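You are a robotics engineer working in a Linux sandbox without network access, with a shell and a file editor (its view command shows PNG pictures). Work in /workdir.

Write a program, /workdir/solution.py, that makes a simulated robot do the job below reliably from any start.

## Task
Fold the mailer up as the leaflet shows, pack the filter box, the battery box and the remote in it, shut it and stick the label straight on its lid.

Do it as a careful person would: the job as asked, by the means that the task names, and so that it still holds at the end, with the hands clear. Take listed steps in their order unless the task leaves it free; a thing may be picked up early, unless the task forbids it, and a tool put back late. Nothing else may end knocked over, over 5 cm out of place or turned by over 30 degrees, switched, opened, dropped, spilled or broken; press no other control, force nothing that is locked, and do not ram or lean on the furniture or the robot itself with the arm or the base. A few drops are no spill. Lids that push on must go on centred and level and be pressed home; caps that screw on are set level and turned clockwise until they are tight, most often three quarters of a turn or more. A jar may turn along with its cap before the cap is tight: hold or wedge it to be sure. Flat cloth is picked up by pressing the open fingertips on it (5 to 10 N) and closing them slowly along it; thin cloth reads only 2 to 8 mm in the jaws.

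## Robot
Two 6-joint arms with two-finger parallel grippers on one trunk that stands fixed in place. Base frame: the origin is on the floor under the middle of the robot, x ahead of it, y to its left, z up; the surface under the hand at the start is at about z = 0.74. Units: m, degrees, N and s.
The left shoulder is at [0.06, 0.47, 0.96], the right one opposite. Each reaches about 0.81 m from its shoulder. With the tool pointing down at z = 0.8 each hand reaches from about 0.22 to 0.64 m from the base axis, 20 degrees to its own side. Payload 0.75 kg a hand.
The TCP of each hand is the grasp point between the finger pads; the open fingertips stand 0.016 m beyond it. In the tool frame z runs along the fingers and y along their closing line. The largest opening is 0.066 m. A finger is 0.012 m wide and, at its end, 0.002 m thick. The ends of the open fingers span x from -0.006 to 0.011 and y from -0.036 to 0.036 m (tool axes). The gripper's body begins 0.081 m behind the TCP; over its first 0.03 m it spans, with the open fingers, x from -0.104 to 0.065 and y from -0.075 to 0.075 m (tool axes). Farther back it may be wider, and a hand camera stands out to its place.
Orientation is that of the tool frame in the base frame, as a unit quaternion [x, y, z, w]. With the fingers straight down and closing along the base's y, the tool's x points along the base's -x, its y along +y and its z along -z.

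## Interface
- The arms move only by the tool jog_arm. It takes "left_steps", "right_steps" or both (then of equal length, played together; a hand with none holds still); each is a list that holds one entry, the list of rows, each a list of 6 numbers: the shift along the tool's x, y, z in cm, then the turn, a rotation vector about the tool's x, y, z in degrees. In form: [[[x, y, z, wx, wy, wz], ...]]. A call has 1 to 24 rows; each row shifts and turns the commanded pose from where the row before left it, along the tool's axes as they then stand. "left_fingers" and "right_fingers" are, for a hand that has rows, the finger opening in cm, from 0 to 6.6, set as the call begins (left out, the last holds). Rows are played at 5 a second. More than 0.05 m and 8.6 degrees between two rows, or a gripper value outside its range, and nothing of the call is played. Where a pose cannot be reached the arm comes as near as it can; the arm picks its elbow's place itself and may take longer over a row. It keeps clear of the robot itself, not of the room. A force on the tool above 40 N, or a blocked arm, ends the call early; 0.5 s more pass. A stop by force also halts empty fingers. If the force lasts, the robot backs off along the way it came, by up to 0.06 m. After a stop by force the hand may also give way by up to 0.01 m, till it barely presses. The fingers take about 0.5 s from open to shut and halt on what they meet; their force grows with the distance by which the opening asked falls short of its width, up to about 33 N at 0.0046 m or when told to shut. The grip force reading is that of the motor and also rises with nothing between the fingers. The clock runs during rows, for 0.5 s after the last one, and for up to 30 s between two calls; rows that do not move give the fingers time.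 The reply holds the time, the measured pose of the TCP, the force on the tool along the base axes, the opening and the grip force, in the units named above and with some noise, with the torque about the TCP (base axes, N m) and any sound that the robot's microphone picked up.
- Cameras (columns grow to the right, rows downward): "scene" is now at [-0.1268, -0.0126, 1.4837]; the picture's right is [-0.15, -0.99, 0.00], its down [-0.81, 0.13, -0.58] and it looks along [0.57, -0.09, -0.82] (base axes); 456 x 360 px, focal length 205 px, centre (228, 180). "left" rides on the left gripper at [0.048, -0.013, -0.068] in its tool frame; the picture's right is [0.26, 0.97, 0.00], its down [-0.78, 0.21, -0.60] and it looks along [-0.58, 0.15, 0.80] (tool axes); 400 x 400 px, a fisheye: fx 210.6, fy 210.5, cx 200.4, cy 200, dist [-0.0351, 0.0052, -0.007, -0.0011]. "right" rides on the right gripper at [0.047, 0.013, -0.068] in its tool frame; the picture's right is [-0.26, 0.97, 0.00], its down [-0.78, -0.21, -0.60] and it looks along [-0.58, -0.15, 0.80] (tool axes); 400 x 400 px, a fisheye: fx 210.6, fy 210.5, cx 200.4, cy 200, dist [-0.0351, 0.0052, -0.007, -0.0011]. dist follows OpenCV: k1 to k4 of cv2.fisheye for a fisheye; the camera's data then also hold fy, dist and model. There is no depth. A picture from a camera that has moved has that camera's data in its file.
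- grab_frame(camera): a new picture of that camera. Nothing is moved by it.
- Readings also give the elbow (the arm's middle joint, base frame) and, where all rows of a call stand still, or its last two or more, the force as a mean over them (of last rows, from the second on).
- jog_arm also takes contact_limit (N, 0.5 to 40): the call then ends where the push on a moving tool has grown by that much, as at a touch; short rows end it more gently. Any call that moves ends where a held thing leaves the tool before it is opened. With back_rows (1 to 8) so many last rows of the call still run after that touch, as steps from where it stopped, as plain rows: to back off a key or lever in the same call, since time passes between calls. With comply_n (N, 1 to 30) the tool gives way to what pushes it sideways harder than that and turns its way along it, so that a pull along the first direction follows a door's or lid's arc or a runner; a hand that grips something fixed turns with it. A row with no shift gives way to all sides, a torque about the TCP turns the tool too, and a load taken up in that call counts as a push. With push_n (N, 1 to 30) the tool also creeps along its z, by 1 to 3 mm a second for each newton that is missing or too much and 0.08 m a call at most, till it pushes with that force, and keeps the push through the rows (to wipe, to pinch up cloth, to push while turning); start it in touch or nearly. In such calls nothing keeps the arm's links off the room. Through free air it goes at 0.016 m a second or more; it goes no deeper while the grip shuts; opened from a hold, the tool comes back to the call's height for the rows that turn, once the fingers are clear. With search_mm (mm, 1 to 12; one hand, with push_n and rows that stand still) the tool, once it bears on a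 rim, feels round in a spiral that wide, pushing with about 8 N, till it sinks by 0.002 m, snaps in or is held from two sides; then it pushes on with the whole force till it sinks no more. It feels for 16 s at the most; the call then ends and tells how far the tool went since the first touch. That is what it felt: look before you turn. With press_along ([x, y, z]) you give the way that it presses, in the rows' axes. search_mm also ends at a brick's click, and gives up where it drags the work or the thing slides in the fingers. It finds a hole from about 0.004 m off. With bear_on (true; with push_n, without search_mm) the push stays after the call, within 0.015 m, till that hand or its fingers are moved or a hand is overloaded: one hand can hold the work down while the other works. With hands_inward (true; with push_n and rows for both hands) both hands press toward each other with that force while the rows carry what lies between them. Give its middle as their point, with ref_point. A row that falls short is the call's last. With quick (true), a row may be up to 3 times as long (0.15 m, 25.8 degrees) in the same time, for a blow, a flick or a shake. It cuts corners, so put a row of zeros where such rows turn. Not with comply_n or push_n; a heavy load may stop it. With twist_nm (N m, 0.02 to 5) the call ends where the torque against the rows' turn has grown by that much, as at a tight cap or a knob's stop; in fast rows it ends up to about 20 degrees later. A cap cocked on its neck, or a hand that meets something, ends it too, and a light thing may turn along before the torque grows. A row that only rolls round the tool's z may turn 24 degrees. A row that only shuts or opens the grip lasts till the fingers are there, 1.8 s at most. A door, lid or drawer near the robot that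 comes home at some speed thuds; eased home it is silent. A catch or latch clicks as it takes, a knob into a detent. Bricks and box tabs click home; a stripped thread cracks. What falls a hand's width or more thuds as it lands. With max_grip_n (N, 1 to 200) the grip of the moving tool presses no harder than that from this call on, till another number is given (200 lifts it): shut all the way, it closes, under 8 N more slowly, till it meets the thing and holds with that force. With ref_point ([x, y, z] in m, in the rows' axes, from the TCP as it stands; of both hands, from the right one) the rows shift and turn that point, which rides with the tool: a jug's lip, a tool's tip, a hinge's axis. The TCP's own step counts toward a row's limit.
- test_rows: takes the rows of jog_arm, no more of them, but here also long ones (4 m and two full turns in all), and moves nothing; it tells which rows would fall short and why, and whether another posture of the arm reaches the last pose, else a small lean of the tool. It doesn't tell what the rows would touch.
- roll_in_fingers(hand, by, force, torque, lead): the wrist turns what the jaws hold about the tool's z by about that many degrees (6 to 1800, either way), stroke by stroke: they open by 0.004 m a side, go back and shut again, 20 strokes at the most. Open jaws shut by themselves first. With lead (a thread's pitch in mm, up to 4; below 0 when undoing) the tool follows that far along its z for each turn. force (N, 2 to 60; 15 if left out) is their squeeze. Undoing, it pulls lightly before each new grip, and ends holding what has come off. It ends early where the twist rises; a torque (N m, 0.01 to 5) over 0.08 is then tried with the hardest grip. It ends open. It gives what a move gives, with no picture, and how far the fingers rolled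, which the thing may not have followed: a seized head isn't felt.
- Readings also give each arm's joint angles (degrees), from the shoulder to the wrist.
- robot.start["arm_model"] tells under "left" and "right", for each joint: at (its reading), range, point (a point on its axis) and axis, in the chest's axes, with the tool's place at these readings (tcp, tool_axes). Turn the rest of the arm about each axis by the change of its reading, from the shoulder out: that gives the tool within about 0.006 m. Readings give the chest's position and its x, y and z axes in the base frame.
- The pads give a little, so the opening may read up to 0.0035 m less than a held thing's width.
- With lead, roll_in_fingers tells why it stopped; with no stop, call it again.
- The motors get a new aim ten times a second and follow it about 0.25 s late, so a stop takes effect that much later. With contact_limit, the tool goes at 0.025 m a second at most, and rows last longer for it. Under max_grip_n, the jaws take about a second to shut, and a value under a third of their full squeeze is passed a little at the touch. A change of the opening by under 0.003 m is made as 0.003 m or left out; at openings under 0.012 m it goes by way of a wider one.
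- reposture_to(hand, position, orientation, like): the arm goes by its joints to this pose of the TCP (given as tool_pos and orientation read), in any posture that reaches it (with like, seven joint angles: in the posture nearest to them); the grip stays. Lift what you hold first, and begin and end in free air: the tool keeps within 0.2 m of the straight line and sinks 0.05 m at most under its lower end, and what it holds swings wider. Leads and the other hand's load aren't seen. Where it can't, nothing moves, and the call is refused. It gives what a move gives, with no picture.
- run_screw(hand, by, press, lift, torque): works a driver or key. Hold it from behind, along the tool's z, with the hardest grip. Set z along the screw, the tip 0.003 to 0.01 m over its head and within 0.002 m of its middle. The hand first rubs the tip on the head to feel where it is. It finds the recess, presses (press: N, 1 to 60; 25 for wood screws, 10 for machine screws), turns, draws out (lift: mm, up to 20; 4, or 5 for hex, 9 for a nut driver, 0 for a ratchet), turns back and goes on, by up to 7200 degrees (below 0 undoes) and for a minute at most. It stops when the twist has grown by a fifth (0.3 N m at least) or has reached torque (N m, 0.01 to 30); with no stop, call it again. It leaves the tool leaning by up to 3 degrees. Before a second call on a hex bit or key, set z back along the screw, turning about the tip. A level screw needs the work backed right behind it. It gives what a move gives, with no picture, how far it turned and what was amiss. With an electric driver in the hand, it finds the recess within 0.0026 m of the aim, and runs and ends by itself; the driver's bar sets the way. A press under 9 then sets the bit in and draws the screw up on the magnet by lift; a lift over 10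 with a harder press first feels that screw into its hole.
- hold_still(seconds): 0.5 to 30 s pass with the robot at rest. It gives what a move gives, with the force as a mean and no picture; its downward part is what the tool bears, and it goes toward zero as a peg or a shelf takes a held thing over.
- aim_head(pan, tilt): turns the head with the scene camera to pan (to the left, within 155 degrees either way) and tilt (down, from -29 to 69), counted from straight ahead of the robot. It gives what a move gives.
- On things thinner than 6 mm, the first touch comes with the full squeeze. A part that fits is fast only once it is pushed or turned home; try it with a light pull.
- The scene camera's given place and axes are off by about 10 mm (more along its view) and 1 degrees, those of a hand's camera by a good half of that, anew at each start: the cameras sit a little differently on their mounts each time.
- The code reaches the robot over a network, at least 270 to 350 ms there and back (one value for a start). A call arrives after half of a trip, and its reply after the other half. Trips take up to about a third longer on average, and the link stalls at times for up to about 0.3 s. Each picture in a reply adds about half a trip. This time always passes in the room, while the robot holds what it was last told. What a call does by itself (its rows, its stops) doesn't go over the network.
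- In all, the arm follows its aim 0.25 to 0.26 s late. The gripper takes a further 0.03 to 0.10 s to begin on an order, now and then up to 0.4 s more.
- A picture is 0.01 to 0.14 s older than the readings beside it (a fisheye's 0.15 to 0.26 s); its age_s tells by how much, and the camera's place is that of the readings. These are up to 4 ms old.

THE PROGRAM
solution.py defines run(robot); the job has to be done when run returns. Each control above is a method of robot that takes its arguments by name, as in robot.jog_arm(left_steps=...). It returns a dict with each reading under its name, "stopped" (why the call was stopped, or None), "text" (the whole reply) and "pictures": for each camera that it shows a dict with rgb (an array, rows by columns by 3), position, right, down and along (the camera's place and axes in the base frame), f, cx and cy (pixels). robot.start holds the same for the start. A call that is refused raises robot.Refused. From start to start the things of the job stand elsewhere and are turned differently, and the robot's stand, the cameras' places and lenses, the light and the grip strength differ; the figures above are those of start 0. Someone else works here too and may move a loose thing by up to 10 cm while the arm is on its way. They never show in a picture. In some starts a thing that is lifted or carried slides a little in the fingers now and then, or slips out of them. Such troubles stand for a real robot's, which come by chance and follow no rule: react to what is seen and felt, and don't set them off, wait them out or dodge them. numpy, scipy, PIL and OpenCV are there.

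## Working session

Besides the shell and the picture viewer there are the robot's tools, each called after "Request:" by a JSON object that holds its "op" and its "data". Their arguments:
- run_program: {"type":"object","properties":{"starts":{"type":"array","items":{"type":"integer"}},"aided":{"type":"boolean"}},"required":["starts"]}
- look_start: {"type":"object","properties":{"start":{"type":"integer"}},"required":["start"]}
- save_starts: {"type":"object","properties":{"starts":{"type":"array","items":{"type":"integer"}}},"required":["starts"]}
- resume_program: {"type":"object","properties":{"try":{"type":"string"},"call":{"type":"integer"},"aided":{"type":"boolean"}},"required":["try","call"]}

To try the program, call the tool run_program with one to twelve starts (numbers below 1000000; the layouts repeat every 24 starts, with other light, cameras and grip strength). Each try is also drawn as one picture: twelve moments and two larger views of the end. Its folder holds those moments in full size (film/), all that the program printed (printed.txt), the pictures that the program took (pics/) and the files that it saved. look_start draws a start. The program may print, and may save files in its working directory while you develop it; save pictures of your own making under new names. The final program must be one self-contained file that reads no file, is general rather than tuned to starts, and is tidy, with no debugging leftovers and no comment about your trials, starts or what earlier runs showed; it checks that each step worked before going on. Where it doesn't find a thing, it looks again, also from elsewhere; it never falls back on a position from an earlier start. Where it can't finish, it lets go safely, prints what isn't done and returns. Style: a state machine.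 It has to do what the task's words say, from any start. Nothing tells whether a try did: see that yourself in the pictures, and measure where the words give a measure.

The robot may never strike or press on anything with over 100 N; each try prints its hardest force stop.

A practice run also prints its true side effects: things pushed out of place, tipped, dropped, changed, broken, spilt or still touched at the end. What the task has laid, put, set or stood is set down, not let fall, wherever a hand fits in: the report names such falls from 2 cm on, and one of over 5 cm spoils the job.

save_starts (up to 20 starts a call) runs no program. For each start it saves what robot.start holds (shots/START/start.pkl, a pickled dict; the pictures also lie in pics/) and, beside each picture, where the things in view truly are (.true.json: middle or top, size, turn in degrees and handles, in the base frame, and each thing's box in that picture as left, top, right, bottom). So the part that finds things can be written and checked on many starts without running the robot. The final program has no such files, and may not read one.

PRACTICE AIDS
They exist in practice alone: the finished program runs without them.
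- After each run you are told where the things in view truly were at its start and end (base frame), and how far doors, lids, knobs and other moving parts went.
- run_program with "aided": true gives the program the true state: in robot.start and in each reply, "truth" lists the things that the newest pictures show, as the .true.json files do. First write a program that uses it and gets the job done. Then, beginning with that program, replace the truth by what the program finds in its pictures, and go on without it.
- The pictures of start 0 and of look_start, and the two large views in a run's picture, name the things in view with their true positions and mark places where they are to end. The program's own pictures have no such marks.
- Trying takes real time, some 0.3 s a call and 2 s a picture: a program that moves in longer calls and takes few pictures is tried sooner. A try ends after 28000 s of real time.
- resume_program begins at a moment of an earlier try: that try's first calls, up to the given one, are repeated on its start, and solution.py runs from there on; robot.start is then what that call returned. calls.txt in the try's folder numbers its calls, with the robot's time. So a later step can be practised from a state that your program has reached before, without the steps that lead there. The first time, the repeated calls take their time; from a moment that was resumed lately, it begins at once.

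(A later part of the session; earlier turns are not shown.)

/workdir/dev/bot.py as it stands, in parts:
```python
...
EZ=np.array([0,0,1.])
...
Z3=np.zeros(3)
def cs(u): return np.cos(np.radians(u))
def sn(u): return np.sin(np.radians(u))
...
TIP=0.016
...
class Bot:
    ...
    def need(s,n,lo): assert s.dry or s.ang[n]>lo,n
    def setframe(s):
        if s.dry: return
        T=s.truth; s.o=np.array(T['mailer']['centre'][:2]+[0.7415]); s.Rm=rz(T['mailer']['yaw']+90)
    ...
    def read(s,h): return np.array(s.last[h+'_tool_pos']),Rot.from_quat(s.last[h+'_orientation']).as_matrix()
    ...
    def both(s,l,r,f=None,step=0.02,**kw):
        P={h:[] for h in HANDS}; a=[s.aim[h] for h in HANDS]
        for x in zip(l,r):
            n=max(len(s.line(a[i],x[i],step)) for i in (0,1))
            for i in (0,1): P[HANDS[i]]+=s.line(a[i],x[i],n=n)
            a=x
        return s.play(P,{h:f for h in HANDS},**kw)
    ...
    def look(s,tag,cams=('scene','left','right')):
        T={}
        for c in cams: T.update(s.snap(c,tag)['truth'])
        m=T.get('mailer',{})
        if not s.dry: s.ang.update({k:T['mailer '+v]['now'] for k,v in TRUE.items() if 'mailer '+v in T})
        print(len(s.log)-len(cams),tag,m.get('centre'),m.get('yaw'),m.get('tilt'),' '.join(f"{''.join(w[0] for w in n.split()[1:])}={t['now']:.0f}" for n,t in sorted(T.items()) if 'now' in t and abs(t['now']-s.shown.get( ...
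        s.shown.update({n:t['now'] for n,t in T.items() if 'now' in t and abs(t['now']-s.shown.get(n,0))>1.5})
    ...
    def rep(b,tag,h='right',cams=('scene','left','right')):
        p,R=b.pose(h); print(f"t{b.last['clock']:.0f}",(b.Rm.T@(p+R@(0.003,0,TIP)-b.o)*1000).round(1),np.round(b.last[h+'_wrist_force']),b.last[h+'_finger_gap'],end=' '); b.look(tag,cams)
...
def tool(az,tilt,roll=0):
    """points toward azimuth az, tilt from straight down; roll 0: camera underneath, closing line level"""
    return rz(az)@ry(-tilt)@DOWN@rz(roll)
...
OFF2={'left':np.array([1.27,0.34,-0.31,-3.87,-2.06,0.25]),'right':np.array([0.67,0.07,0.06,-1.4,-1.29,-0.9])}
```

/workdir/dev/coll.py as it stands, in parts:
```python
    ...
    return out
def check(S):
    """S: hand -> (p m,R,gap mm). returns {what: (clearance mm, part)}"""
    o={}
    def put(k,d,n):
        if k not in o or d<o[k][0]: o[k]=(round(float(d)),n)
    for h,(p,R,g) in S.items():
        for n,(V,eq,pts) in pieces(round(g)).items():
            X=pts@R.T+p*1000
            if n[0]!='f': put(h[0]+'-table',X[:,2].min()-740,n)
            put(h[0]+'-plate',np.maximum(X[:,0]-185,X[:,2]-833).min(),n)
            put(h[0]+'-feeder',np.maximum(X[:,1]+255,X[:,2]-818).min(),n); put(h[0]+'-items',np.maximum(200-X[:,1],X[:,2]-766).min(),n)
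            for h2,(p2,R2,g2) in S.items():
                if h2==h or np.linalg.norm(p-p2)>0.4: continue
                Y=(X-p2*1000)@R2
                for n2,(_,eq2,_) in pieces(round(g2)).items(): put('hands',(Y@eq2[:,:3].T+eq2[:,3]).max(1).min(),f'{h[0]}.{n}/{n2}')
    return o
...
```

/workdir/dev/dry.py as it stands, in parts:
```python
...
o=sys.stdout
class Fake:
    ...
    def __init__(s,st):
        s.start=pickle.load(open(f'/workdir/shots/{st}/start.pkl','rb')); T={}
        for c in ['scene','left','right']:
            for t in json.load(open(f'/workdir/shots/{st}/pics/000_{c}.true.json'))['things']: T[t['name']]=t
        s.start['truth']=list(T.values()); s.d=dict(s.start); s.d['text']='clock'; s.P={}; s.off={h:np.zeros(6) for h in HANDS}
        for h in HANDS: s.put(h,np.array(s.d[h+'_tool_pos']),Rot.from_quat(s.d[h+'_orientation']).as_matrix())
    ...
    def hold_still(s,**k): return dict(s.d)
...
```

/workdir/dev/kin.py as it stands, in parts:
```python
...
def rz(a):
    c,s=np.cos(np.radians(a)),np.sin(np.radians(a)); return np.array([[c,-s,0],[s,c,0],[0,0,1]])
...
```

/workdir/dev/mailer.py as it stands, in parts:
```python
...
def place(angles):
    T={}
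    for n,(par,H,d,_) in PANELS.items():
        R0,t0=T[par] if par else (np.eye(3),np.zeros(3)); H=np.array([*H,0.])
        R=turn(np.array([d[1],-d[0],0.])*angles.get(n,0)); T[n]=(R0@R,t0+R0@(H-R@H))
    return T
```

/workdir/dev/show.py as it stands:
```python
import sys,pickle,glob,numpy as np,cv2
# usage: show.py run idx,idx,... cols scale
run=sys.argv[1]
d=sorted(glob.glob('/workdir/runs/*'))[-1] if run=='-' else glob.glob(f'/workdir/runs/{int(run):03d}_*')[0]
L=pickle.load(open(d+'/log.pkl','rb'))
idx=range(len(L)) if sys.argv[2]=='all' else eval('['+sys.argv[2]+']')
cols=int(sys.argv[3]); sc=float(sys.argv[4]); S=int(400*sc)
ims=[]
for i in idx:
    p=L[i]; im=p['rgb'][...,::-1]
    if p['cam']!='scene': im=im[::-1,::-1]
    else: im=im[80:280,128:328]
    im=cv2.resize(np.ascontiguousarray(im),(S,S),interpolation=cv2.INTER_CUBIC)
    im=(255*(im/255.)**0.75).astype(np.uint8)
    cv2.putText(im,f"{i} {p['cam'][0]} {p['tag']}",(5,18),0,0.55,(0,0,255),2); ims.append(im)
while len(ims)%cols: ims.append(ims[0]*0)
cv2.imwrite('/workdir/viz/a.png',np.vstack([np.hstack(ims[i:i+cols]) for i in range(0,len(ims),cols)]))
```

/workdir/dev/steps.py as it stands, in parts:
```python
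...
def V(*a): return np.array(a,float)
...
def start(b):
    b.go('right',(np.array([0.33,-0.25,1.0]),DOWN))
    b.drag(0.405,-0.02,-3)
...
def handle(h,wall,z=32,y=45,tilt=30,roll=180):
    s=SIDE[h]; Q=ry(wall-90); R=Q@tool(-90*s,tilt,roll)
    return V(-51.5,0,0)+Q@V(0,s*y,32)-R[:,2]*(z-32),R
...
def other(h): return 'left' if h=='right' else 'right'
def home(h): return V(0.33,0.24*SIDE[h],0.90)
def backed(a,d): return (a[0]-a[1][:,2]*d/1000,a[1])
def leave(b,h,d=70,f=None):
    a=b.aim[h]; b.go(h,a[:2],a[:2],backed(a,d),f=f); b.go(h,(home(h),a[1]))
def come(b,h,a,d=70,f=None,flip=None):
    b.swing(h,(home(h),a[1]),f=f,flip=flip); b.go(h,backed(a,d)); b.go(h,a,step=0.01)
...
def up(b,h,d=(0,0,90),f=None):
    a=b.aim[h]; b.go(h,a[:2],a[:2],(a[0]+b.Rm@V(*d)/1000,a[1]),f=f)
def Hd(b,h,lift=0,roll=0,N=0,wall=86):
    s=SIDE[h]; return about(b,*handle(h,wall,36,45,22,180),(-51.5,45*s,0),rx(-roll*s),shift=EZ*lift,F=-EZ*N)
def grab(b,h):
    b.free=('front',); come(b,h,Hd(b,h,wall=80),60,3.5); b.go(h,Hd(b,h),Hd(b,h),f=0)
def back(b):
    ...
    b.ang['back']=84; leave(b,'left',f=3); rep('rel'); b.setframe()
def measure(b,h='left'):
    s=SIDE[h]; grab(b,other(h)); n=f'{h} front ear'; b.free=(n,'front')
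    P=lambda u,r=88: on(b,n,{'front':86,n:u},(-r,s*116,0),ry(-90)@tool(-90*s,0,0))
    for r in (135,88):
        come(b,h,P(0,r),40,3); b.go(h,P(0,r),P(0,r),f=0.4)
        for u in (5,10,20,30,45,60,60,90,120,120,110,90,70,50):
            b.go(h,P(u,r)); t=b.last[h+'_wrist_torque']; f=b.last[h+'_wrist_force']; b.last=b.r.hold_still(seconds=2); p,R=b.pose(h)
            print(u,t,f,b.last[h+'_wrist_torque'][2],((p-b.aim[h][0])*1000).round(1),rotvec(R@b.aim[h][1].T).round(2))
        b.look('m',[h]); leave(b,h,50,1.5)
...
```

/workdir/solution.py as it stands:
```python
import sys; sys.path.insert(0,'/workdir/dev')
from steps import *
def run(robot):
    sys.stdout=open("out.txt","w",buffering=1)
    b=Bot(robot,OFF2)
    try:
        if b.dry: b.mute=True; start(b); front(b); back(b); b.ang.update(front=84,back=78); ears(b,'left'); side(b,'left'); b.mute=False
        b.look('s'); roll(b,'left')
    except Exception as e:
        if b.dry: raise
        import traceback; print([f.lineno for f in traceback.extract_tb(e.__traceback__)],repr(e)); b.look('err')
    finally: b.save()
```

View /workdir/viz/a.png

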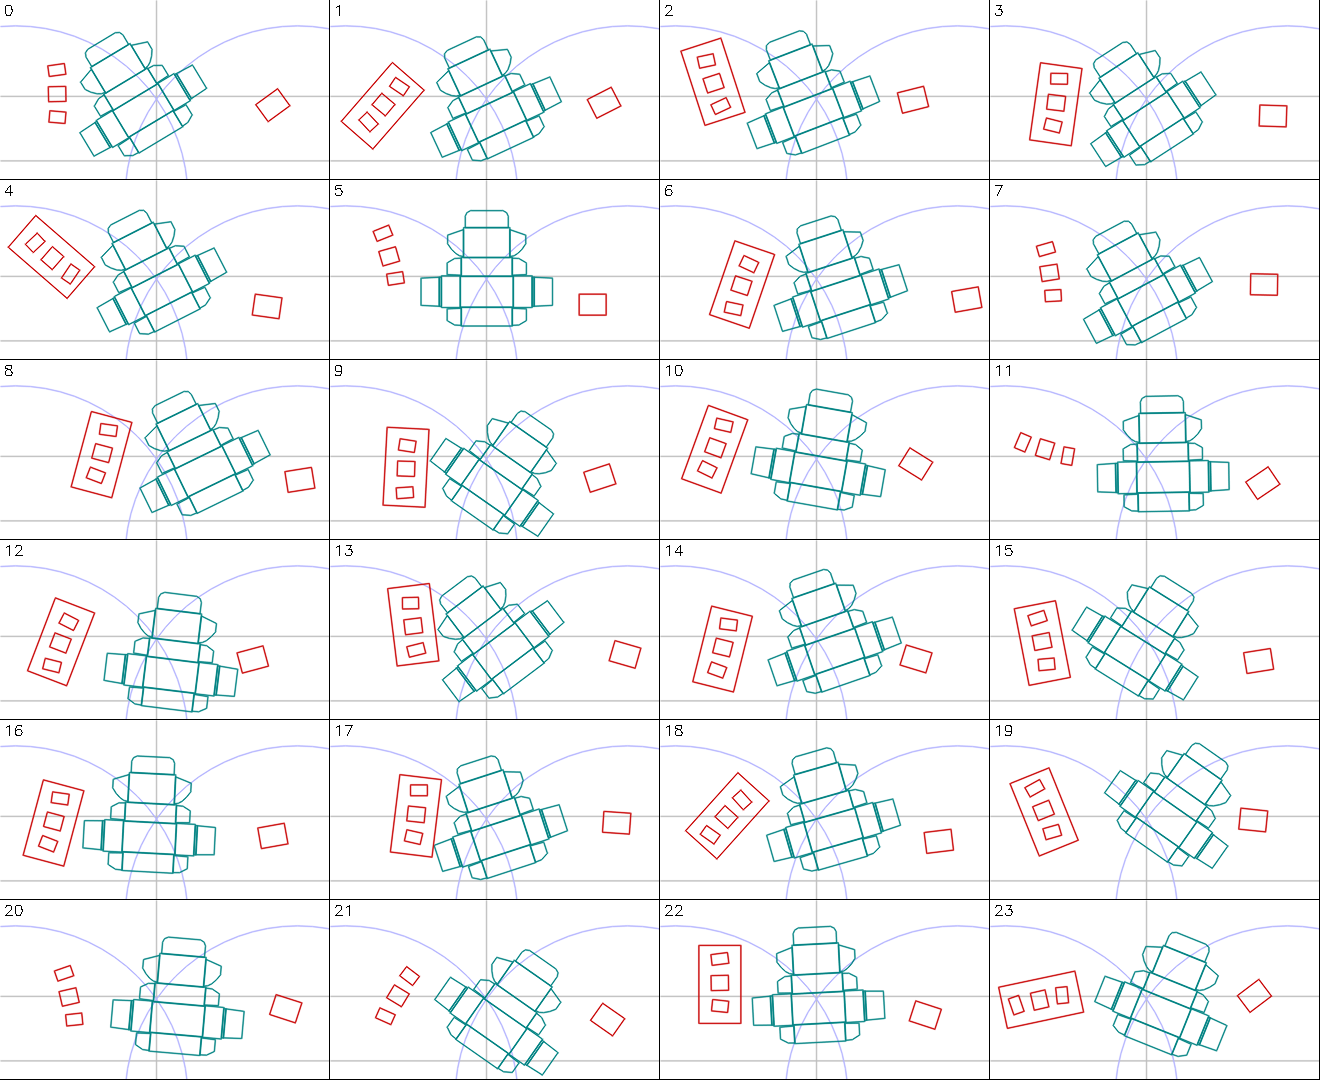

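```bash
cd /workdir && python - <<'EOF'
s=open('dev/steps.py').read()
i=s.index("def measure(")
s=s[:i]+'''def crease(b,h,n,at,R,r=30,depth=25,gap=0,stay=False,flip=None,back=60):
    par,H,d,_=PANELS[n]; H=V(*H)+V(abs(d[1]),abs(d[0]))*at; rep=lambda t: b.rep(t,h,[h]); fr=b.free; b.free=fr+(n,)
    Q,t=place(b.ang)[par]; P=lambda o,m: b.W(Q@V(*(H+V(*d)*o),m)+t,R)
    A=lambda u: P(r*cs(u)+5*sn(u),min(r*sn(u),30)-6*cs(u)-17.5)
    come(b,h,A(-25),back,3.3,flip); b.go(h,*[A(u) for u in range(-20,91,10)]); rep('s90'); b.need(n,60)
    b.go(h,P(-depth,4),step=0.006); rep('in'); b.go(h,*[P(-depth,1+gap/2)]*4,f=gap/10); b.r.hold_still(seconds=4); rep('pinch')
    def go():
        b.go(h,P(-depth,4),P(-depth,4),f=3.3); b.go(h,P(25,4),step=0.01); rep('rel'); leave(b,h,back); b.ang[n]=98 if b.dry else b.ang[n]
    if stay: return go
    go(); b.free=fr
def ears(b,h):
    s=SIDE[h]; crease(b,h,h+' front ear',-72,tool(-90*s,48,0),depth=20); crease(b,h,h+' back ear',78,tool(-90*s,62,0),depth=13,back=40)
def side(b,h):
    W=b.W; s=SIDE[h]; o=other(h); rep=lambda t: b.rep(t,h,[h])
    b.go(o,Hd(b,o,10,7,wall=90),step=0.01)
    R=tool(-80*s,42,0)
    come(b,h,W((0,s*235,12),R),50,0); rep('tilted')
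    b.go(h,W((0,s*205,10),R),step=0.01)
    A=lambda u: W((0,s*(88.2+112*cs(u)+3*sn(u)),112*sn(u)-3*cs(u)),R)
    b.go(h,A(10)); b.go(o,Hd(b,o,wall=90),Hd(b,o,N=8,wall=90),step=0.01); rep('held')
    b.go(h,*[A(u) for u in range(15,91,5)]); rep('a90'); b.need(h+' outer',70)
    B=lambda u: W((0,s*(88.2-49*sn(u)+3*cs(u)),63+49*cs(u)+3*sn(u)),R)
    b.go(h,*[B(u) for u in range(10,101,10)]); b.r.hold_still(seconds=4); rep('b100')
    leave(b,h); rep('rel')
def roll(b,h):
    W=b.W; s=SIDE[h]; o=other(h); rep=lambda t: b.rep(t,h,[h]); b.free=('front','ear'); b.look('roll'); b.setframe()
    R=tool(0,18,180); sg=-s*np.sign(R[1,1]); P=lambda y,z,g=66,F=Z3: W((0,s*y,z),R,(0.003,sg*g/2000,TIP),F=F)
    come(b,h,P(125,110),50,6.6)
    b.go(h,P(110,105),P(70,100),P(50,85),P(40,78),P(38,65),step=0.01); rep('r0')
    for u in range(10,91,10):
        r=np.interp(u,[0,30,90],[43,42,53]); y=81.4-r*cs(u)-1.5*sn(u); g=np.interp(u,[30,60,90],[102,96,90.2])-y
        b.go(h,P(y,63-r*sn(u)+2*cs(u),g),f=g/10)
    rep('r90'); b.go(h,*[P(y,9,g)]*3,f=0); rep('g0')
    b.go(h,P(y,10,g),P(y,10,g),f=3); leave(b,h); rep('rel'); b.need(h+' outer',85); b.ang.update({h+' outer':90,h+' top':80,h+' inner':100})
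def flaps(b):
    W=b.W; b.free=('lid','left wing')
    G=W((51.5,50,112),tool(-90,75,0)); come(b,'left',G,95,3.5); b.go('left',G,G,f=0); b.look('lid'); b.setframe()
    crease(b,'right','tuck',-10,tool(90,35,180),r=40,depth=22,gap=14)
    done=crease(b,'right','right wing',165,tool(90,75,0),r=38,depth=25,stay=True,back=40)
    b.go('left',G,G,f=2); b.go('left',backed(G,110)); b.go('left',W((90,160,140),tool(-90,75,0))); b.free=('lid','wing'); b.look('swap'); b.setframe()
    crease(b,'left','left wing',165,tool(-90,75,0),r=38,depth=25,back=40); done(); b.free=()
'''
open('dev/steps.py','w').write(s)
s=open('dev/dry.py').read()
s=s.replace("        s.start['truth']=list(T.values())","""        if len(sys.argv)>2:
            import glob
            for p in pickle.load(open(glob.glob(f'/workdir/runs/{sys.argv[2]}_*/log.pkl')[0],'rb')): T.update(p['truth']); s.start.update(p['state'])
        s.start['truth']=list(T.values())""")
open('dev/dry.py','w').write(s)
s=open('dev/mq').read()
s=s.replace("        import traceback;","        if b.dry: raise\n        import traceback;")+'[ -n "$1" ] && python /workdir/dev/dry.py 2 $1\nexit 0\n'
open('dev/mq','w').write(s)
EOF
dev/mq 043 <<'EOF'
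b.ang.update({'front':90,'back':89,'left outer':90,'left top':80,'left inner':100,'left front ear':90,'left back ear':90})
b.look('s'); b.setframe(); grab(b,'left'); b.Rm=rz(0); b.o[1]=0.03; b.go('left',Hd(b,'left',wall=90),Hd(b,'left',N=6,wall=90)); b.look('held'); b.setframe()
ears(b,'right'); side(b,'right'); roll(b,'right'); b.o[:2]=0.35,0; b.go('left',Hd(b,'left',wall=90),step=0.01); leave(b,'left',70,3); b.look('box'); b.setframe()
flaps(b); b.look('end')
EOF
```

```text
[56, 48] {'l:left top': (7, 'f-'), 'l:left inner': (7, 'f-')}
[14, 56] {'l:left top': (5, 'f-'), 'l:left inner': (5, 'f-')}
[6, 14] {'l:left outer': (0, 'f+'), 'l:left top': (-4, 'f-'), 'l:left inner': (-4, 'f-')}
[77, 48] {'l:left outer': (5, 'f+'), 'l:left top': (-1, 'f-'), 'l:left inner': (-1, 'f-')}
[77, 48] {'r-feeder': (-9, 'cam')}
[84, 77] {'r:back': (7, 'f-')}
[84, 78] {'r:right wing': (2, 'brk')}
[84, 78] {'r:back': (-3, 'f+'), 'r:lid': (5, 'f-'), 'r:right wing': (-1, 'f+')}
[80, 46] {'r-feeder': (6, 'cam')}
[80, 46] {'r-feeder': (-4, 'cam')}
[89, 48] {'r-feeder': (-12, 'f-')}
[89, 48] {'r-feeder': (-40, 'cam')}
[15, 92] {'r-feeder': (-23, 'cam')}
[15, 92] {'r-feeder': (-18, 'cam'), 'l:left top': (-2, 'f-'), 'l:left inner': (-2, 'f-'), 'l:left outer': (4, 'f-')}
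[15, 93] {'r-feeder': (-19, 'cam')}
[15, 95] {'r:right wing': (-10, 'rail')}
[96, 46] {'r:right wing': (-11, 'rail')}
[6, 15] {'l:left outer': (-6, 'f-'), 'l:left top': (-7, 'f+'), 'l:left inner': (-7, 'f+')}
[15, 46] {'l:left top': (0, 'f-'), 'l:left inner': (0, 'f-'), 'l:left outer': (6, 'f-')}
[16, 112] {'l:tuck': (0, 'f-')}
[82, 80] {'l:tuck': (3, 'f-')}
[113, 80] {'r:tuck': (0, 'f+')}
[113, 80] {'r:tuck': (3, 'f+')}
dry ok
```

```bash
cd /workdir && python - <<'EOF'
s=open('dev/steps.py').read()
s=s.replace("handle(h,wall,36,45,22,180),(-51.5,45*s,0)","handle(h,wall,36,30,22,180),(-51.5,30*s,0)")
s=s.replace("""    b.go(o,Hd(b,o,10,7,wall=90),step=0.01)
    R=tool(-80*s,42,0)
    come(b,h,W((0,s*235,12),R),50,0); rep('tilted')
    b.go(h,W((0,s*205,10),R),step=0.01)
    A=lambda u: W((0,""","""    b.go(o,Hd(b,o,35,12,wall=90),step=0.01)
    R=tool(-72*s,46,0)
    come(b,h,W((-20,s*230,62),R),30,0); rep('tilted')
    b.go(h,W((-20,s*198,62),R),step=0.01)
    A=lambda u: W((-20,""").replace("b.go(h,A(10)); b.go(o,Hd(b,o,wall=90),Hd(b,o,N=8,wall=90),step=0.01)","b.both([A(34),A(34)],[Hd(b,o,wall=90),Hd(b,o,N=8,wall=90)],step=0.01) if s>0 else b.both([Hd(b,o,wall=90),Hd(b,o,N=8,wall=90)],[A(34),A(34)],step=0.01)").replace("range(15,91,5)]); rep('a90')","range(40,91,5)]); rep('a90')").replace("B=lambda u: W((0,s*(88.2-49","B=lambda u: W((-20,s*(88.2-49")
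open('dev/steps.py','w').write(s)
s=open('dev/coll.py').read()
s=s.replace("np.maximum(X[:,1]+255,X[:,2]-818).min()","(abs((X-FEED[0])@FEED[1])-(60,60,38)).max(1).min()").replace("def check(S):","FEED=[np.array([436,-311,777.]),rz(14)]\ndef check(S):")
open('dev/coll.py','w').write(s)
EOF
python dev/dry.py 2 043
```

```text
[6, 14] {'l:left top': (7, 'f-'), 'l:left inner': (7, 'f-')}
[77, 48] {'r-feeder': (-13, 'cam')}
[77, 48] {'r-feeder': (-5, 'cam')}
[84, 77] {'r:back': (7, 'f-')}
[84, 78] {'r:right wing': (2, 'brk')}
[84, 78] {'r:back': (-3, 'f+'), 'r:lid': (5, 'f-'), 'r:right wing': (-1, 'f+')}
[80, 46] {'r-feeder': (-1, 'cam')}
[80, 46] {'r-feeder': (-3, 'cam')}
[15, 101] {'hands': (4, 'l.cam/rail')}
[15, 104] {'hands': (2, 'r.rail/cam')}
[15, 104] {'hands': (3, 'r.rail/cam')}
[15, 104] {'hands': (4, 'r.rail/cam')}
[15, 104] {'hands': (5, 'r.rail/cam')}
[15, 104] {'hands': (7, 'r.rail/cam')}
[6, 15] {'l:left outer': (-5, 'f-'), 'l:left top': (-7, 'f+'), 'l:left inner': (-7, 'f+')}
[16, 112] {'l:tuck': (0, 'f-')}
[82, 80] {'l:tuck': (3, 'f-')}
[113, 80] {'r:tuck': (0, 'f+')}
[113, 80] {'r:tuck': (3, 'f+')}
dry ok
```

```bash
cd /workdir && sed -i 's/V(0.33,0.24\*SIDE\[h\],0.90)/V(0.33,0.22*SIDE[h],0.93)/; s/handle(h,wall,36,30,22,180),(-51.5,30\*s,0)/handle(h,wall,36,33,24,180),(-51.5,33*s,0)/' dev/steps.py && python dev/dry.py 2 043
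```

```text
[6, 14] {'l:left top': (3, 'f-'), 'l:left inner': (3, 'f-')}
[77, 48] {'l:left top': (6, 'f+'), 'l:left inner': (6, 'f+')}
[77, 48] {'r-feeder': (-12, 'cam')}
[77, 48] {'r-feeder': (-5, 'cam')}
[84, 77] {'r:back': (7, 'f-')}
[84, 78] {'r:right wing': (2, 'brk')}
[84, 78] {'r:back': (-3, 'f+'), 'r:lid': (5, 'f-'), 'r:right wing': (-1, 'f+')}
[80, 46] {'r-feeder': (-1, 'cam')}
[15, 92] {'l:left top': (5, 'f-'), 'l:left inner': (5, 'f-')}
[15, 104] {'hands': (7, 'r.rail/cam')}
[6, 15] {'l:left outer': (-6, 'f-'), 'l:left top': (-8, 'f+'), 'l:left inner': (-7, 'f+')}
[15, 46] {'l:left top': (7, 'f-'), 'l:left inner': (7, 'f-')}
[16, 112] {'l:tuck': (0, 'f-')}
[82, 80] {'l:tuck': (3, 'f-')}
[113, 80] {'r:tuck': (0, 'f+')}
[113, 80] {'r:tuck': (3, 'f+')}
dry ok
```

Request:
{"op": "resume_program", "data": {"try": "043_start2", "call": 313, "aided": true}}

```text
start 2: the program ran to its end; ended at 575 s after 24 calls; force stops 0; side effects: spares mailer right front ear is still touched; picture: runs/044_start2/film.png
truly, at the start (base frame, m): mailer middle [0.347, 0.01, 0.741], turned -69.0 degrees; filter box middle [0.444, 0.343, 0.756], turned 108.0 degrees; mailer inside top [0.351, 0.011, 0.743], turned -69.0 degrees; battery box middle [0.368, 0.319, 0.756], turned 115.0 degrees; remote middle [0.518, 0.367, 0.756], turned 102.0 degrees; label middle [0.389, -0.322, 0.815], turned -76.0 degrees; order board middle [0.449, 0.345, 0.744], turned 108.0 degrees; mailer left lid wing middle [0.465, 0.162, 0.741], turned to 0.0 degrees (shut 90.0, open 0.0); mailer left back ear middle [0.385, 0.139, 0.741], turned to 0.0 degrees (shut 90.0, open 0.0); mailer front wall middle [0.27, -0.02, 0.741], turned to 0.0 degrees (shut 90.0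, open 0.0); mailer left inner wall middle [0.28, 0.186, 0.741], turned to -0.0 degrees (shut 90.0, open 0.0); mailer left front ear middle [0.233, 0.081, 0.741], turned to -0.0 degrees (shut 90.0, open 0.0); mailer left wall top middle [0.292, 0.154, 0.741], turned to -0.0 degrees (shut 90.0, open 0.0); mailer right front ear middle [0.309, -0.12, 0.741], turned to -0.0 degrees (shut 90.0, open 0.0); mailer left outer wall middle [0.304, 0.122, 0.741], turned to -0.0 degrees (shut 90.0, open 0.0); mailer right outer wall middle [0.39, -0.102, 0.741], turned to -0.0 degrees (shut 90.0, open 0.0)
truly, at the end (base frame, m): mailer middle [0.395, 0.037, 0.741], turned -80.0 degrees; filter box middle [0.444, 0.343, 0.756], turned 108.0 degrees; mailer inside top [0.399, 0.038, 0.743], turned -80.0 degrees; battery box middle [0.368, 0.319, 0.756], turned 115.0 degrees; remote middle [0.518, 0.367, 0.756], turned 102.0 degrees; label middle [0.389, -0.322, 0.815], turned -76.0 degrees; mailer right front ear middle [0.364, -0.078, 0.772], turned to 1.5 degrees (shut 90.0, open 0.0); mailer front wall middle [0.344, 0.028, 0.773], turned to 89.9 degrees (shut 90.0, open 0.0); mailer left inner wall middle [0.381, 0.117, 0.775], turned to 99.1 degrees (shut 90.0, open 0.0); mailer right outer wall middle [0.416, -0.081, 0.742], turned to 0.0 degrees (shut 90.0, open 0.0); mailer left outer wall middle [0.38, 0.124, 0.773], turned to 89.6 degrees (shut 90.0, open 0.0); mailer left wall top middle [0.381, 0.121, 0.805], turned to 80.2 degrees (shut 90.0, open 0.0); mailer right wall top middle [0.422, -0.115, 0.742], turned to 0.6 degrees (shut 90.0, open 0.0); mailer right inner wall middle [0.428, -0.149, 0.742], turned to 0.5 degrees (shut 90.0, open 0.0); mailer right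 back ear middle [0.465, -0.06, 0.772], turned to -1.1 degrees (shut 90.0, open 0.0); mailer back wall middle [0.446, 0.046, 0.773], turned to 89.2 degrees (shut 90.0, open 0.0)
truly, parts that move: mailer left lid wing turns from 90 (shut) to 0 (open) degrees: 0 at the start, 0 to 1 on the way, 1 at the end; mailer left back ear turns from 90 (shut) to 0 (open) degrees: 0 at the start, 0 to 91 on the way, 89.5 at the end; mailer front wall turns from 90 (shut) to 0 (open) degrees: 0 at the start, 0 to 91.2 on the way, 89.9 at the end; mailer left inner wall turns from 90 (shut) to 0 (open) degrees: -0 at the start, -0 to 100.5 on the way, 99.1 at the end; mailer left front ear turns from 90 (shut) to 0 (open) degrees: -0 at the start, -0 to 101.6 on the way, 89.5 at the end; mailer left wall top turns from 90 (shut) to 0 (open) degrees: -0 at the start, -0 to 92.3 on the way, 80.2 at the end; mailer right front ear turns from 90 (shut) to 0 (open) degrees: -0 at the start, -1 to 1.8 on the way, 1.5 at the end; mailer left outer wall turns from 90 (shut) to 0 (open) degrees: -0 at the start, -0 to 90 on the way, 89.6 at the end
```

```bash
cd /workdir && dev/o
```

```text
1 s [0.362, 0.046, 0.741] -94.0 0 lfe=90 liw=99 low=90 lwt=80
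4 held [0.373, 0.024, 0.741] -92.0 0 bw=89 fw=90
t573 [-39.6 -90.6  18.2] [ -8. -10.   6.] 0.0333 7 s90 [0.395, 0.037, 0.741] -80.0 0 
[6, 15, 84, 77, 31] AssertionError('right front ear')
8 err [0.395, 0.037, 0.741] -80.0 0 
337 574.6 s grab_frame
```

```bash
cd /workdir && python -c "
import pickle
L=pickle.load(open('runs/044_start2/log.pkl','rb'))
for i in (1,4,7): s=L[i]['state']; print(s['left_tool_pos'],s['left_finger_gap'],s['left_finger_force'],s['left_wrist_force'],s['left_joint angles'])
"; python dev/show.py 44 "4,5,8,9" 4 1
```

```text
[0.321, 0.2432, 0.9004] 0.0 25.2 [2.3, 0.3, -0.3] [35.8, -0.8, 0.0, 124.7, 12.8, 45.1, -31.0]
[0.3071, 0.0797, 0.7887] 0.0 24.4 [-5.6, 5.0, 2.4] [50.3, 29.3, 0.0, 108.4, 36.7, 29.8, 113.6]
[0.3061, 0.0798, 0.787] 0.0 24.4 [-2.3, 1.9, 2.9] [50.3, 29.5, 0.0, 108.3, 36.6, 30.0, 113.6]
```

View /workdir/viz/a.png

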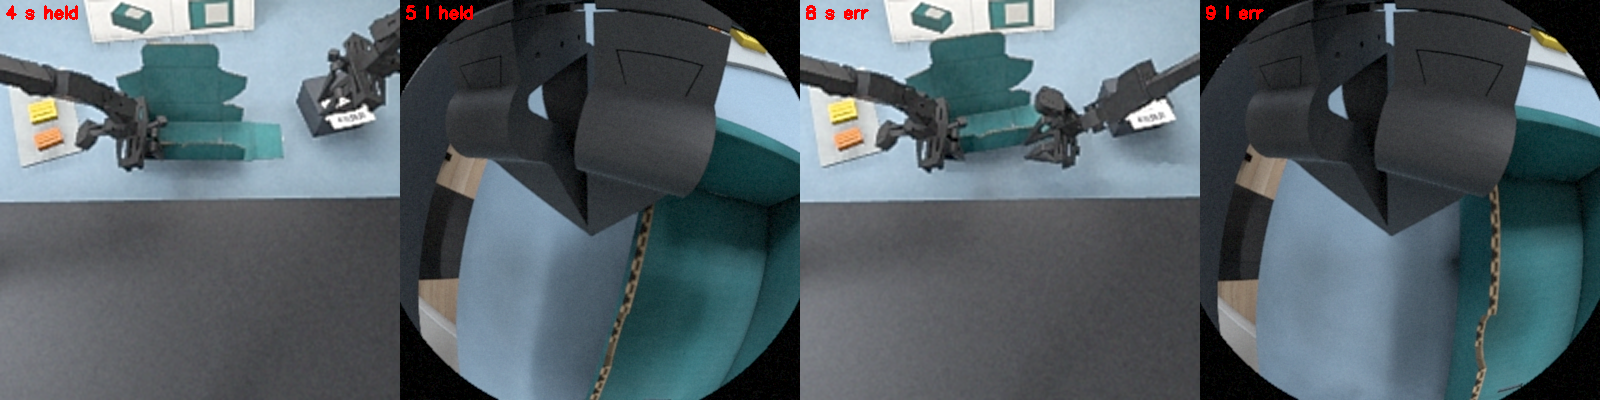

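```bash
cd /workdir && sed -i "s/come(b,h,Hd(b,h,wall=80),60,3.5); b.go(h,Hd(b,h),Hd(b,h),f=0)/w=b.ang['front']; come(b,h,Hd(b,h,wall=w),70,4.5); b.go(h,*[Hd(b,h,wall=w)]*3,f=0); assert b.dry or b.last[h+'_finger_gap']>0.001/" dev/steps.py && sed -i 's/b.o\[1\]=0.03;/b.o[:2]=0.35,0.045;/' solution.py && python dev/dry.py 2 043 | head -5
```

```text
[14, 56] {'l:left top': (6, 'f+'), 'l:left inner': (6, 'f+')}
[77, 48] {'l:left top': (6, 'f-'), 'l:left inner': (6, 'f-')}
[77, 48] {'r-plate': (2, 'rail')}
[77, 48] {'r-feeder': (0, 'cam')}
[84, 77] {'r:back': (6, 'f-')}
```

Request:
{"op": "resume_program", "data": {"try": "043_start2", "call": 313, "aided": true}}

```text
start 2: the program ran to its end; ended at 740 s after 111 calls; force stops 0; side effects: spares mailer lid is still touched; spares mailer flap is still touched; picture: runs/045_start2/film.png
truly, at the start (base frame, m): mailer middle [0.347, 0.01, 0.741], turned -69.0 degrees; filter box middle [0.444, 0.343, 0.756], turned 108.0 degrees; mailer inside top [0.351, 0.011, 0.743], turned -69.0 degrees; battery box middle [0.368, 0.319, 0.756], turned 115.0 degrees; remote middle [0.518, 0.367, 0.756], turned 102.0 degrees; label middle [0.389, -0.322, 0.815], turned -76.0 degrees; order board middle [0.449, 0.345, 0.744], turned 108.0 degrees; mailer left lid wing middle [0.465, 0.162, 0.741], turned to 0.0 degrees (shut 90.0, open 0.0); mailer left back ear middle [0.385, 0.139, 0.741], turned to 0.0 degrees (shut 90.0, open 0.0); mailer front wall middle [0.27, -0.02, 0.741], turned to 0.0 degrees (shut 90.0, open 0.0); mailer left inner wall middle [0.28, 0.186, 0.741], turned to -0.0 degrees (shut 90.0, open 0.0); mailer left front ear middle [0.233, 0.081, 0.741], turned to -0.0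 degrees (shut 90.0, open 0.0); mailer left wall top middle [0.292, 0.154, 0.741], turned to -0.0 degrees (shut 90.0, open 0.0); mailer right front ear middle [0.309, -0.12, 0.741], turned to -0.0 degrees (shut 90.0, open 0.0); mailer left outer wall middle [0.304, 0.122, 0.741], turned to -0.0 degrees (shut 90.0, open 0.0); mailer right outer wall middle [0.39, -0.102, 0.741], turned to -0.0 degrees (shut 90.0, open 0.0)
truly, at the end (base frame, m): mailer middle [0.331, 0.003, 0.742], turned -96.0 degrees; filter box middle [0.444, 0.343, 0.756], turned 108.0 degrees; mailer inside top [0.335, 0.003, 0.743], turned -96.0 degrees; battery box middle [0.368, 0.319, 0.756], turned 115.0 degrees; remote middle [0.518, 0.367, 0.756], turned 102.0 degrees; label middle [0.389, -0.322, 0.815], turned -76.0 degrees; mailer tuck flap middle [0.354, 0.0, 0.926], turned to 32.6 degrees (shut 90.0, open 0.0); mailer left lid wing middle [0.387, 0.097, 0.855], turned to 1.0 degrees (shut 90.0, open 0.0); mailer lid middle [0.376, -0.002, 0.855], turned to 5.5 degrees (shut 90.0, open 0.0); mailer left wall top middle [0.34, 0.087, 0.806], turned to 80.2 degrees (shut 90.0, open 0.0); mailer left inner wall middle [0.34, 0.084, 0.776], turned to 99.1 degrees (shut 90.0, open 0.0); mailer left outer wall middle [0.341, 0.091, 0.774], turned to 89.6 degrees (shut 90.0, open 0.0); mailer back wall middle [0.382, -0.003, 0.774], turned to 90.6 degrees (shut 90.0, open 0.0); mailer right lid wing middle [0.366, -0.102, 0.854], turned to -1.3 degrees (shut 90.0, open 0.0); mailer front wall middle [0.28, 0.009, 0.773], turned to 89.7 degrees (shut 90.0, open 0.0); mailer right wall top middle [0.322, -0.082, 0.805], turned to 81.8 degrees (shut 90.0, open 0.0)
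truly, parts that move: mailer left lid wing turns from 90 (shut) to 0 (open) degrees: 0 at the start, 0 to 1 on the way, 1 at the end; mailer left back ear turns from 90 (shut) to 0 (open) degrees: 0 at the start, 0 to 89.5 on the way, 89.5 at the end; mailer front wall turns from 90 (shut) to 0 (open) degrees: 0 at the start, 0 to 91.2 on the way, 89.7 at the end; mailer left inner wall turns from 90 (shut) to 0 (open) degrees: -0 at the start, -0 to 99.1 on the way, 99.1 at the end; mailer left front ear turns from 90 (shut) to 0 (open) degrees: -0 at the start, -0 to 89.5 on the way, 89.5 at the end; mailer left wall top turns from 90 (shut) to 0 (open) degrees: -0 at the start, -0 to 80.2 on the way, 80.2 at the end; mailer right front ear turns from 90 (shut) to 0 (open) degrees: -0 at the start, -1 to 172 on the way, 89.5 at the end; mailer left outer wall turns from 90 (shut) to 0 (open) degrees: -0 at the start, -0 to 89.6 on the way, 89.6 at the end
```

```bash
cd /workdir && dev/o
```

```text
1 s [0.362, 0.046, 0.741] -94.0 0 liw=99 low=90 lwt=80
4 held [0.344, 0.045, 0.742] -91.0 1 bw=89 fw=90
t573 [-38.7 -91.7  17.4] [ -7. -10.   6.] 0.0333 7 s90 [0.343, 0.045, 0.742] -91.0 1 rfe=88
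t576 [-46.7 -68.9  16.8] [ -5. -12.   6.] 0.0333 8 in [0.343, 0.045, 0.742] -91.0 1 rfe=138
t578 [-47.9 -67.6  16.8] [ -1.  -4. -11.] 0.0043 9 pinch [0.344, 0.046, 0.742] -90.0 0 rfe=172
t586 [ -47.6 -108.4   20.1] [ 7. 10. -9.] 0.0333 10 rel [0.343, 0.046, 0.742] -91.0 1 rfe=102
t602 [ 40.2 -92.8  23.6] [-10. -10.   7.] 0.0333 11 s90 [0.343, 0.045, 0.742] -91.0 1 lfe=90 rbe=84
t604 [ 46.7 -74.1  23. ] [-12. -10.   8.] 0.0333 12 in [0.343, 0.045, 0.742] -91.0 1 rbe=124
t606 [ 51.3 -75.   23.3] [-12. -11.   3.] 0.0035 13 pinch [0.342, 0.045, 0.742] -91.0 1 rbe=172
t615 [  49.3 -108.6   25.5] [ 10.   8. -11.] 0.0325 14 rel [0.342, 0.045, 0.742] -91.0 1 rbe=102
t628 [ -19.5 -231.1   60.7] [-7. -6.  6.] 0.0 15 tilted [0.335, 0.047, 0.78] -92.0 11 
t633 [ -18.9 -184.8   58.2] [ -7. -12.   6.] 0.0 16 held [0.336, 0.046, 0.742] -92.0 0 riw=11 row=29 rwt=11
t637 [-19.5 -91.5 108.3] [ -7. -11.   3.] 0.0 17 a90 [0.336, 0.046, 0.742] -92.0 0 riw=6 row=86 rwt=7
t640 [-19.2 -38.5  57.8] [-4. -5.  7.] 0.0 18 b100 [0.336, 0.046, 0.741] -92.0 0 rbe=100 riw=12 row=88 rwt=95
t651 [  -5.3 -255.9  174.9] [10.  8. -4.] 0.0 19 rel [0.336, 0.046, 0.742] -92.0 0 row=48
20 roll [0.336, 0.046, 0.742] -92.0 0 
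t668 [ -0.  -70.9  64.3] [ -7. -16.   3.] 0.0661 23 r0 [0.336, 0.045, 0.741] -92.0 0 riw=6 row=87 rwt=90
t679 [ -0.  -81.6  17.6] [-2.  6. 19.] 0.0162 24 r90 [0.336, 0.045, 0.741] -92.0 0 lbe=90 rbe=90 rfe=90 riw=98 row=90 rwt=73
   HEARD jog_arm heard: click
   ! ['heard: click']
t681 [  2.2 -84.4  13.7] [-2.  0. 14.] 0.0084 25 g0 [0.337, 0.047, 0.741] -91.0 0 rwt=82
t688 [  11.1 -266.3  171.9] [ 8. 10. -2.] 0.0304 26 rel [0.337, 0.046, 0.742] -91.0 0 
27 box [0.342, -0.001, 0.741] -93.0 0 
30 lid [0.335, 0.001, 0.742] -93.0 0 
t738 [ 48.2  -8.7 180.8] [10.  3. 14.] 0.0328 33 s90 [0.331, 0.003, 0.742] -96.0 0 bw=90 l=6 tf=30
[6, 16, 110, 77, 31] AssertionError('tuck')
34 err [0.331, 0.003, 0.742] -96.0 0 tf=33
424 740.2 s grab_frame
```

```bash
cd /workdir
python - <<'EOF'
s=open('dev/steps.py').read()
s=s.replace("flip=None,back=60):","flip=None,back=60,g=33,give=0):").replace("min(r*sn(u),30)-6*cs(u)-17.5)","r*sn(u)-6*cs(u)-g/2-1+give*np.clip(u/20,0,1))").replace("come(b,h,A(-25),back,3.3,flip)","come(b,h,A(-25),back,g/10,flip)").replace("P(-depth,4),P(-depth,4),f=3.3)","P(-depth,4),P(-depth,4),f=g/10)")
s=s.replace("r=40,depth=22,gap=14)","r=42,depth=22,gap=14,g=60,give=10)").replace("r=38,depth=25,","r=38,depth=25,g=56,give=8,").replace("(51.5,50,112)","(51.5,48,122)")
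s+='''def shut(b):
    W=b.W; rep=lambda t: b.rep(t,'right',['scene','right']); b.free=('lid','tuck','left top','left outer','left inner'); b.look('shut'); b.setframe()
    L=tool(-90,35,-90); T=lambda z,N=0: W((15,85,z),L,F=-EZ*N)
    come(b,'left',T(75),50,0); b.go('left',T(66),T(66,10),step=0.004)
    def P(l,d,t,g,up=0,N=0):
        R=ry(-t)@tool(90,25,180); return W(V(51.5,-15,62.8)+V(-sn(l),0,cs(l))*(99.5-d)+V(cs(l),0,sn(l))*(1.5+up),R,(-0.003,np.sign(R[0,1])*g/2000,TIP),F=-EZ*N)
    come(b,'right',P(0,22,0,66,22),50,6.6); b.go('right',P(0,24,0,66))
    for l in range(15,46,15): b.ang['lid']=l-7; b.go('right',*[P(u,24+u*6/45,u*12/45,66) for u in range(l-10,l+1,5)]); rep(f'l{l}')
    for g in (56,46,36): b.go('right',P(45,30,12,g),f=g/10); rep(f'g{g}')
    for l in (53,58,63,68): b.ang['lid']=l; b.go('right',P(l,30,l-33,g)); rep(f'l{l}')
    for k in (.25,.5,.75,1): b.go('right',P(68+22*k,30-20*k,35-30*k,g)); rep(f'k{k}')
    for N in (6,12,20): b.go('right',*[P(90,10,5,g,N=N)]*3); rep(f'N{N}')
    up(b,'right'); rep('up'); leave(b,'left'); leave(b,'right'); b.look('end')
'''
open('dev/steps.py','w').write(s)
EOF
awk '$2>694 && $2<712' runs/045_start2/calls.txt
dev/mq 043 <<'EOF'
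for h in HANDS: b.ang.update({'front':90,'back':89,h+' outer':90,h+' top':80,h+' inner':100,h+' front ear':90,h+' back ear':90})
b.look('s'); b.setframe()
if b.dry: b.o[:2]=0.342,0
flaps(b); shut(b)
EOF
```

```text
403 696.2 s jog_arm
404 696.5 s grab_frame
405 697.0 s grab_frame
406 697.5 s grab_frame
407 703.4 s jog_arm
408 707.6 s jog_arm
409 709.8 s jog_arm
[16, 112] {'l:tuck': (6, 'f-')}
[16, 112] {'l:tuck': (-6, 'f-')}
[82, 80] {'l:tuck': (-1, 'f-')}
[82, 80] {'l:tuck': (3, 'f-')}
[113, 80] {'r:tuck': (3, 'f+')}
[117, 48] {'l:left wing': (6, 'f-')}
[16, 117] {'l:left wing': (7, 'f-'), 'l:left back ear': (6, 'f+')}
[16, 124] {'r:front': (7, 'f-')}
[16, 125] {'r:right wing': (7, 'f+')}
[126, 46] {'l:left wing': (2, 'f-')}
dry ok   turned off by 4
   turned off by 9
   turned off by 13
   turned off by 10
   turned off by 5
```

Request:
{"op": "resume_program", "data": {"try": "045_start2", "call": 406, "aided": true}}

```text
start 2: the program ran to its end; ended at 912 s after 136 calls; force stops 1, the hardest at 40 N; side effects: spares mailer back is still touched; spares mailer lid is still touched; spares mailer flap is still touched; spares mailer right dust is still touched; spares mailer left roll is still touched; picture: runs/046_start2/film.png
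truly, at the start (base frame, m): mailer middle [0.347, 0.01, 0.741], turned -69.0 degrees; filter box middle [0.444, 0.343, 0.756], turned 108.0 degrees; mailer inside top [0.351, 0.011, 0.743], turned -69.0 degrees; battery box middle [0.368, 0.319, 0.756], turned 115.0 degrees; remote middle [0.518, 0.367, 0.756], turned 102.0 degrees; label middle [0.389, -0.322, 0.815], turned -76.0 degrees; order board middle [0.449, 0.345, 0.744], turned 108.0 degrees; mailer left lid wing middle [0.465, 0.162, 0.741], turned to 0.0 degrees (shut 90.0, open 0.0); mailer left back ear middle [0.385, 0.139, 0.741], turned to 0.0 degrees (shut 90.0, open 0.0); mailer front wall middle [0.27, -0.02, 0.741], turned to 0.0 degrees (shut 90.0, open 0.0); mailer left inner wall middle [0.28, 0.186, 0.741], turned to -0.0 degrees (shut 90.0, open 0.0); mailer left front ear middle [0.233, 0.081, 0.741], turned to -0.0 degrees (shut 90.0, open 0.0); mailer left wall top middle [0.292, 0.154, 0.741], turned to -0.0 degrees (shut 90.0, open 0.0); mailer right front ear middle [0.309, -0.12, 0.741], turned to -0.0 degrees (shut 90.0, open 0.0); mailer left outer wall middle [0.304, 0.122, 0.741], turned to -0.0 degrees (shut 90.0, open 0.0); mailer right outer wall middle [0.39, -0.102, 0.741], turned to -0.0 degrees (shut 90.0, open 0.0)
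truly, at the end (base frame, m): mailer middle [0.262, 0.001, 0.758], turned -102.0 degrees; filter box middle [0.444, 0.343, 0.756], turned 108.0 degrees; mailer inside top [0.266, 0.0, 0.759], turned -102.0 degrees; battery box middle [0.368, 0.319, 0.756], turned 115.0 degrees; remote middle [0.518, 0.367, 0.756], turned 102.0 degrees; label middle [0.389, -0.322, 0.815], turned -76.0 degrees; mailer lid middle [0.323, 0.0, 0.864], turned to 1.9 degrees (shut 90.0, open 0.0); mailer left lid wing middle [0.316, 0.075, 0.857], turned to 101.2 degrees (shut 90.0, open 0.0); mailer tuck flap middle [0.302, 0.009, 0.903], turned to 115.3 degrees (shut 90.0, open 0.0); mailer left wall top middle [0.287, 0.089, 0.81], turned to 94.9 degrees (shut 90.0, open 0.0); mailer right lid wing middle [0.285, -0.068, 0.874], turned to 96.1 degrees (shut 90.0, open 0.0); mailer left outer wall middle [0.284, 0.09, 0.779], turned to 89.6 degrees (shut 90.0, open 0.0); mailer left inner wall middle [0.282, 0.083, 0.78], turned to 84.4 degrees (shut 90.0, open 0.0); mailer right wall top middle [0.252, -0.077, 0.83], turned to 81.9 degrees (shut 90.0, open 0.0); mailer back wall middle [0.315, -0.008, 0.783], turned to 90.7 degrees (shut 90.0, open 0.0); mailer left front ear middle [0.255, 0.092, 0.781], turned to 89.4 degrees (shut 90.0, open 0.0)
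truly, parts that move: mailer left lid wing turns from 90 (shut) to 0 (open) degrees: 0 at the start, 0 to 172 on the way, 101.2 at the end; mailer left back ear turns from 90 (shut) to 0 (open) degrees: 0 at the start, 0 to 89.5 on the way, 89.5 at the end; mailer front wall turns from 90 (shut) to 0 (open) degrees: 0 at the start, 0 to 91.2 on the way, 89.7 at the end; mailer left inner wall turns from 90 (shut) to 0 (open) degrees: -0 at the start, -0 to 99.1 on the way, 84.4 at the end; mailer left front ear turns from 90 (shut) to 0 (open) degrees: -0 at the start, -0 to 91.1 on the way, 89.4 at the end; mailer left wall top turns from 90 (shut) to 0 (open) degrees: -0 at the start, -0 to 94.9 on the way, 94.9 at the end; mailer right front ear turns from 90 (shut) to 0 (open) degrees: -0 at the start, -1 to 172 on the way, 89.5 at the end; mailer left outer wall turns from 90 (shut) to 0 (open) degrees: -0 at the start, -0 to 90.4 on the way, 89.6 at the end
```

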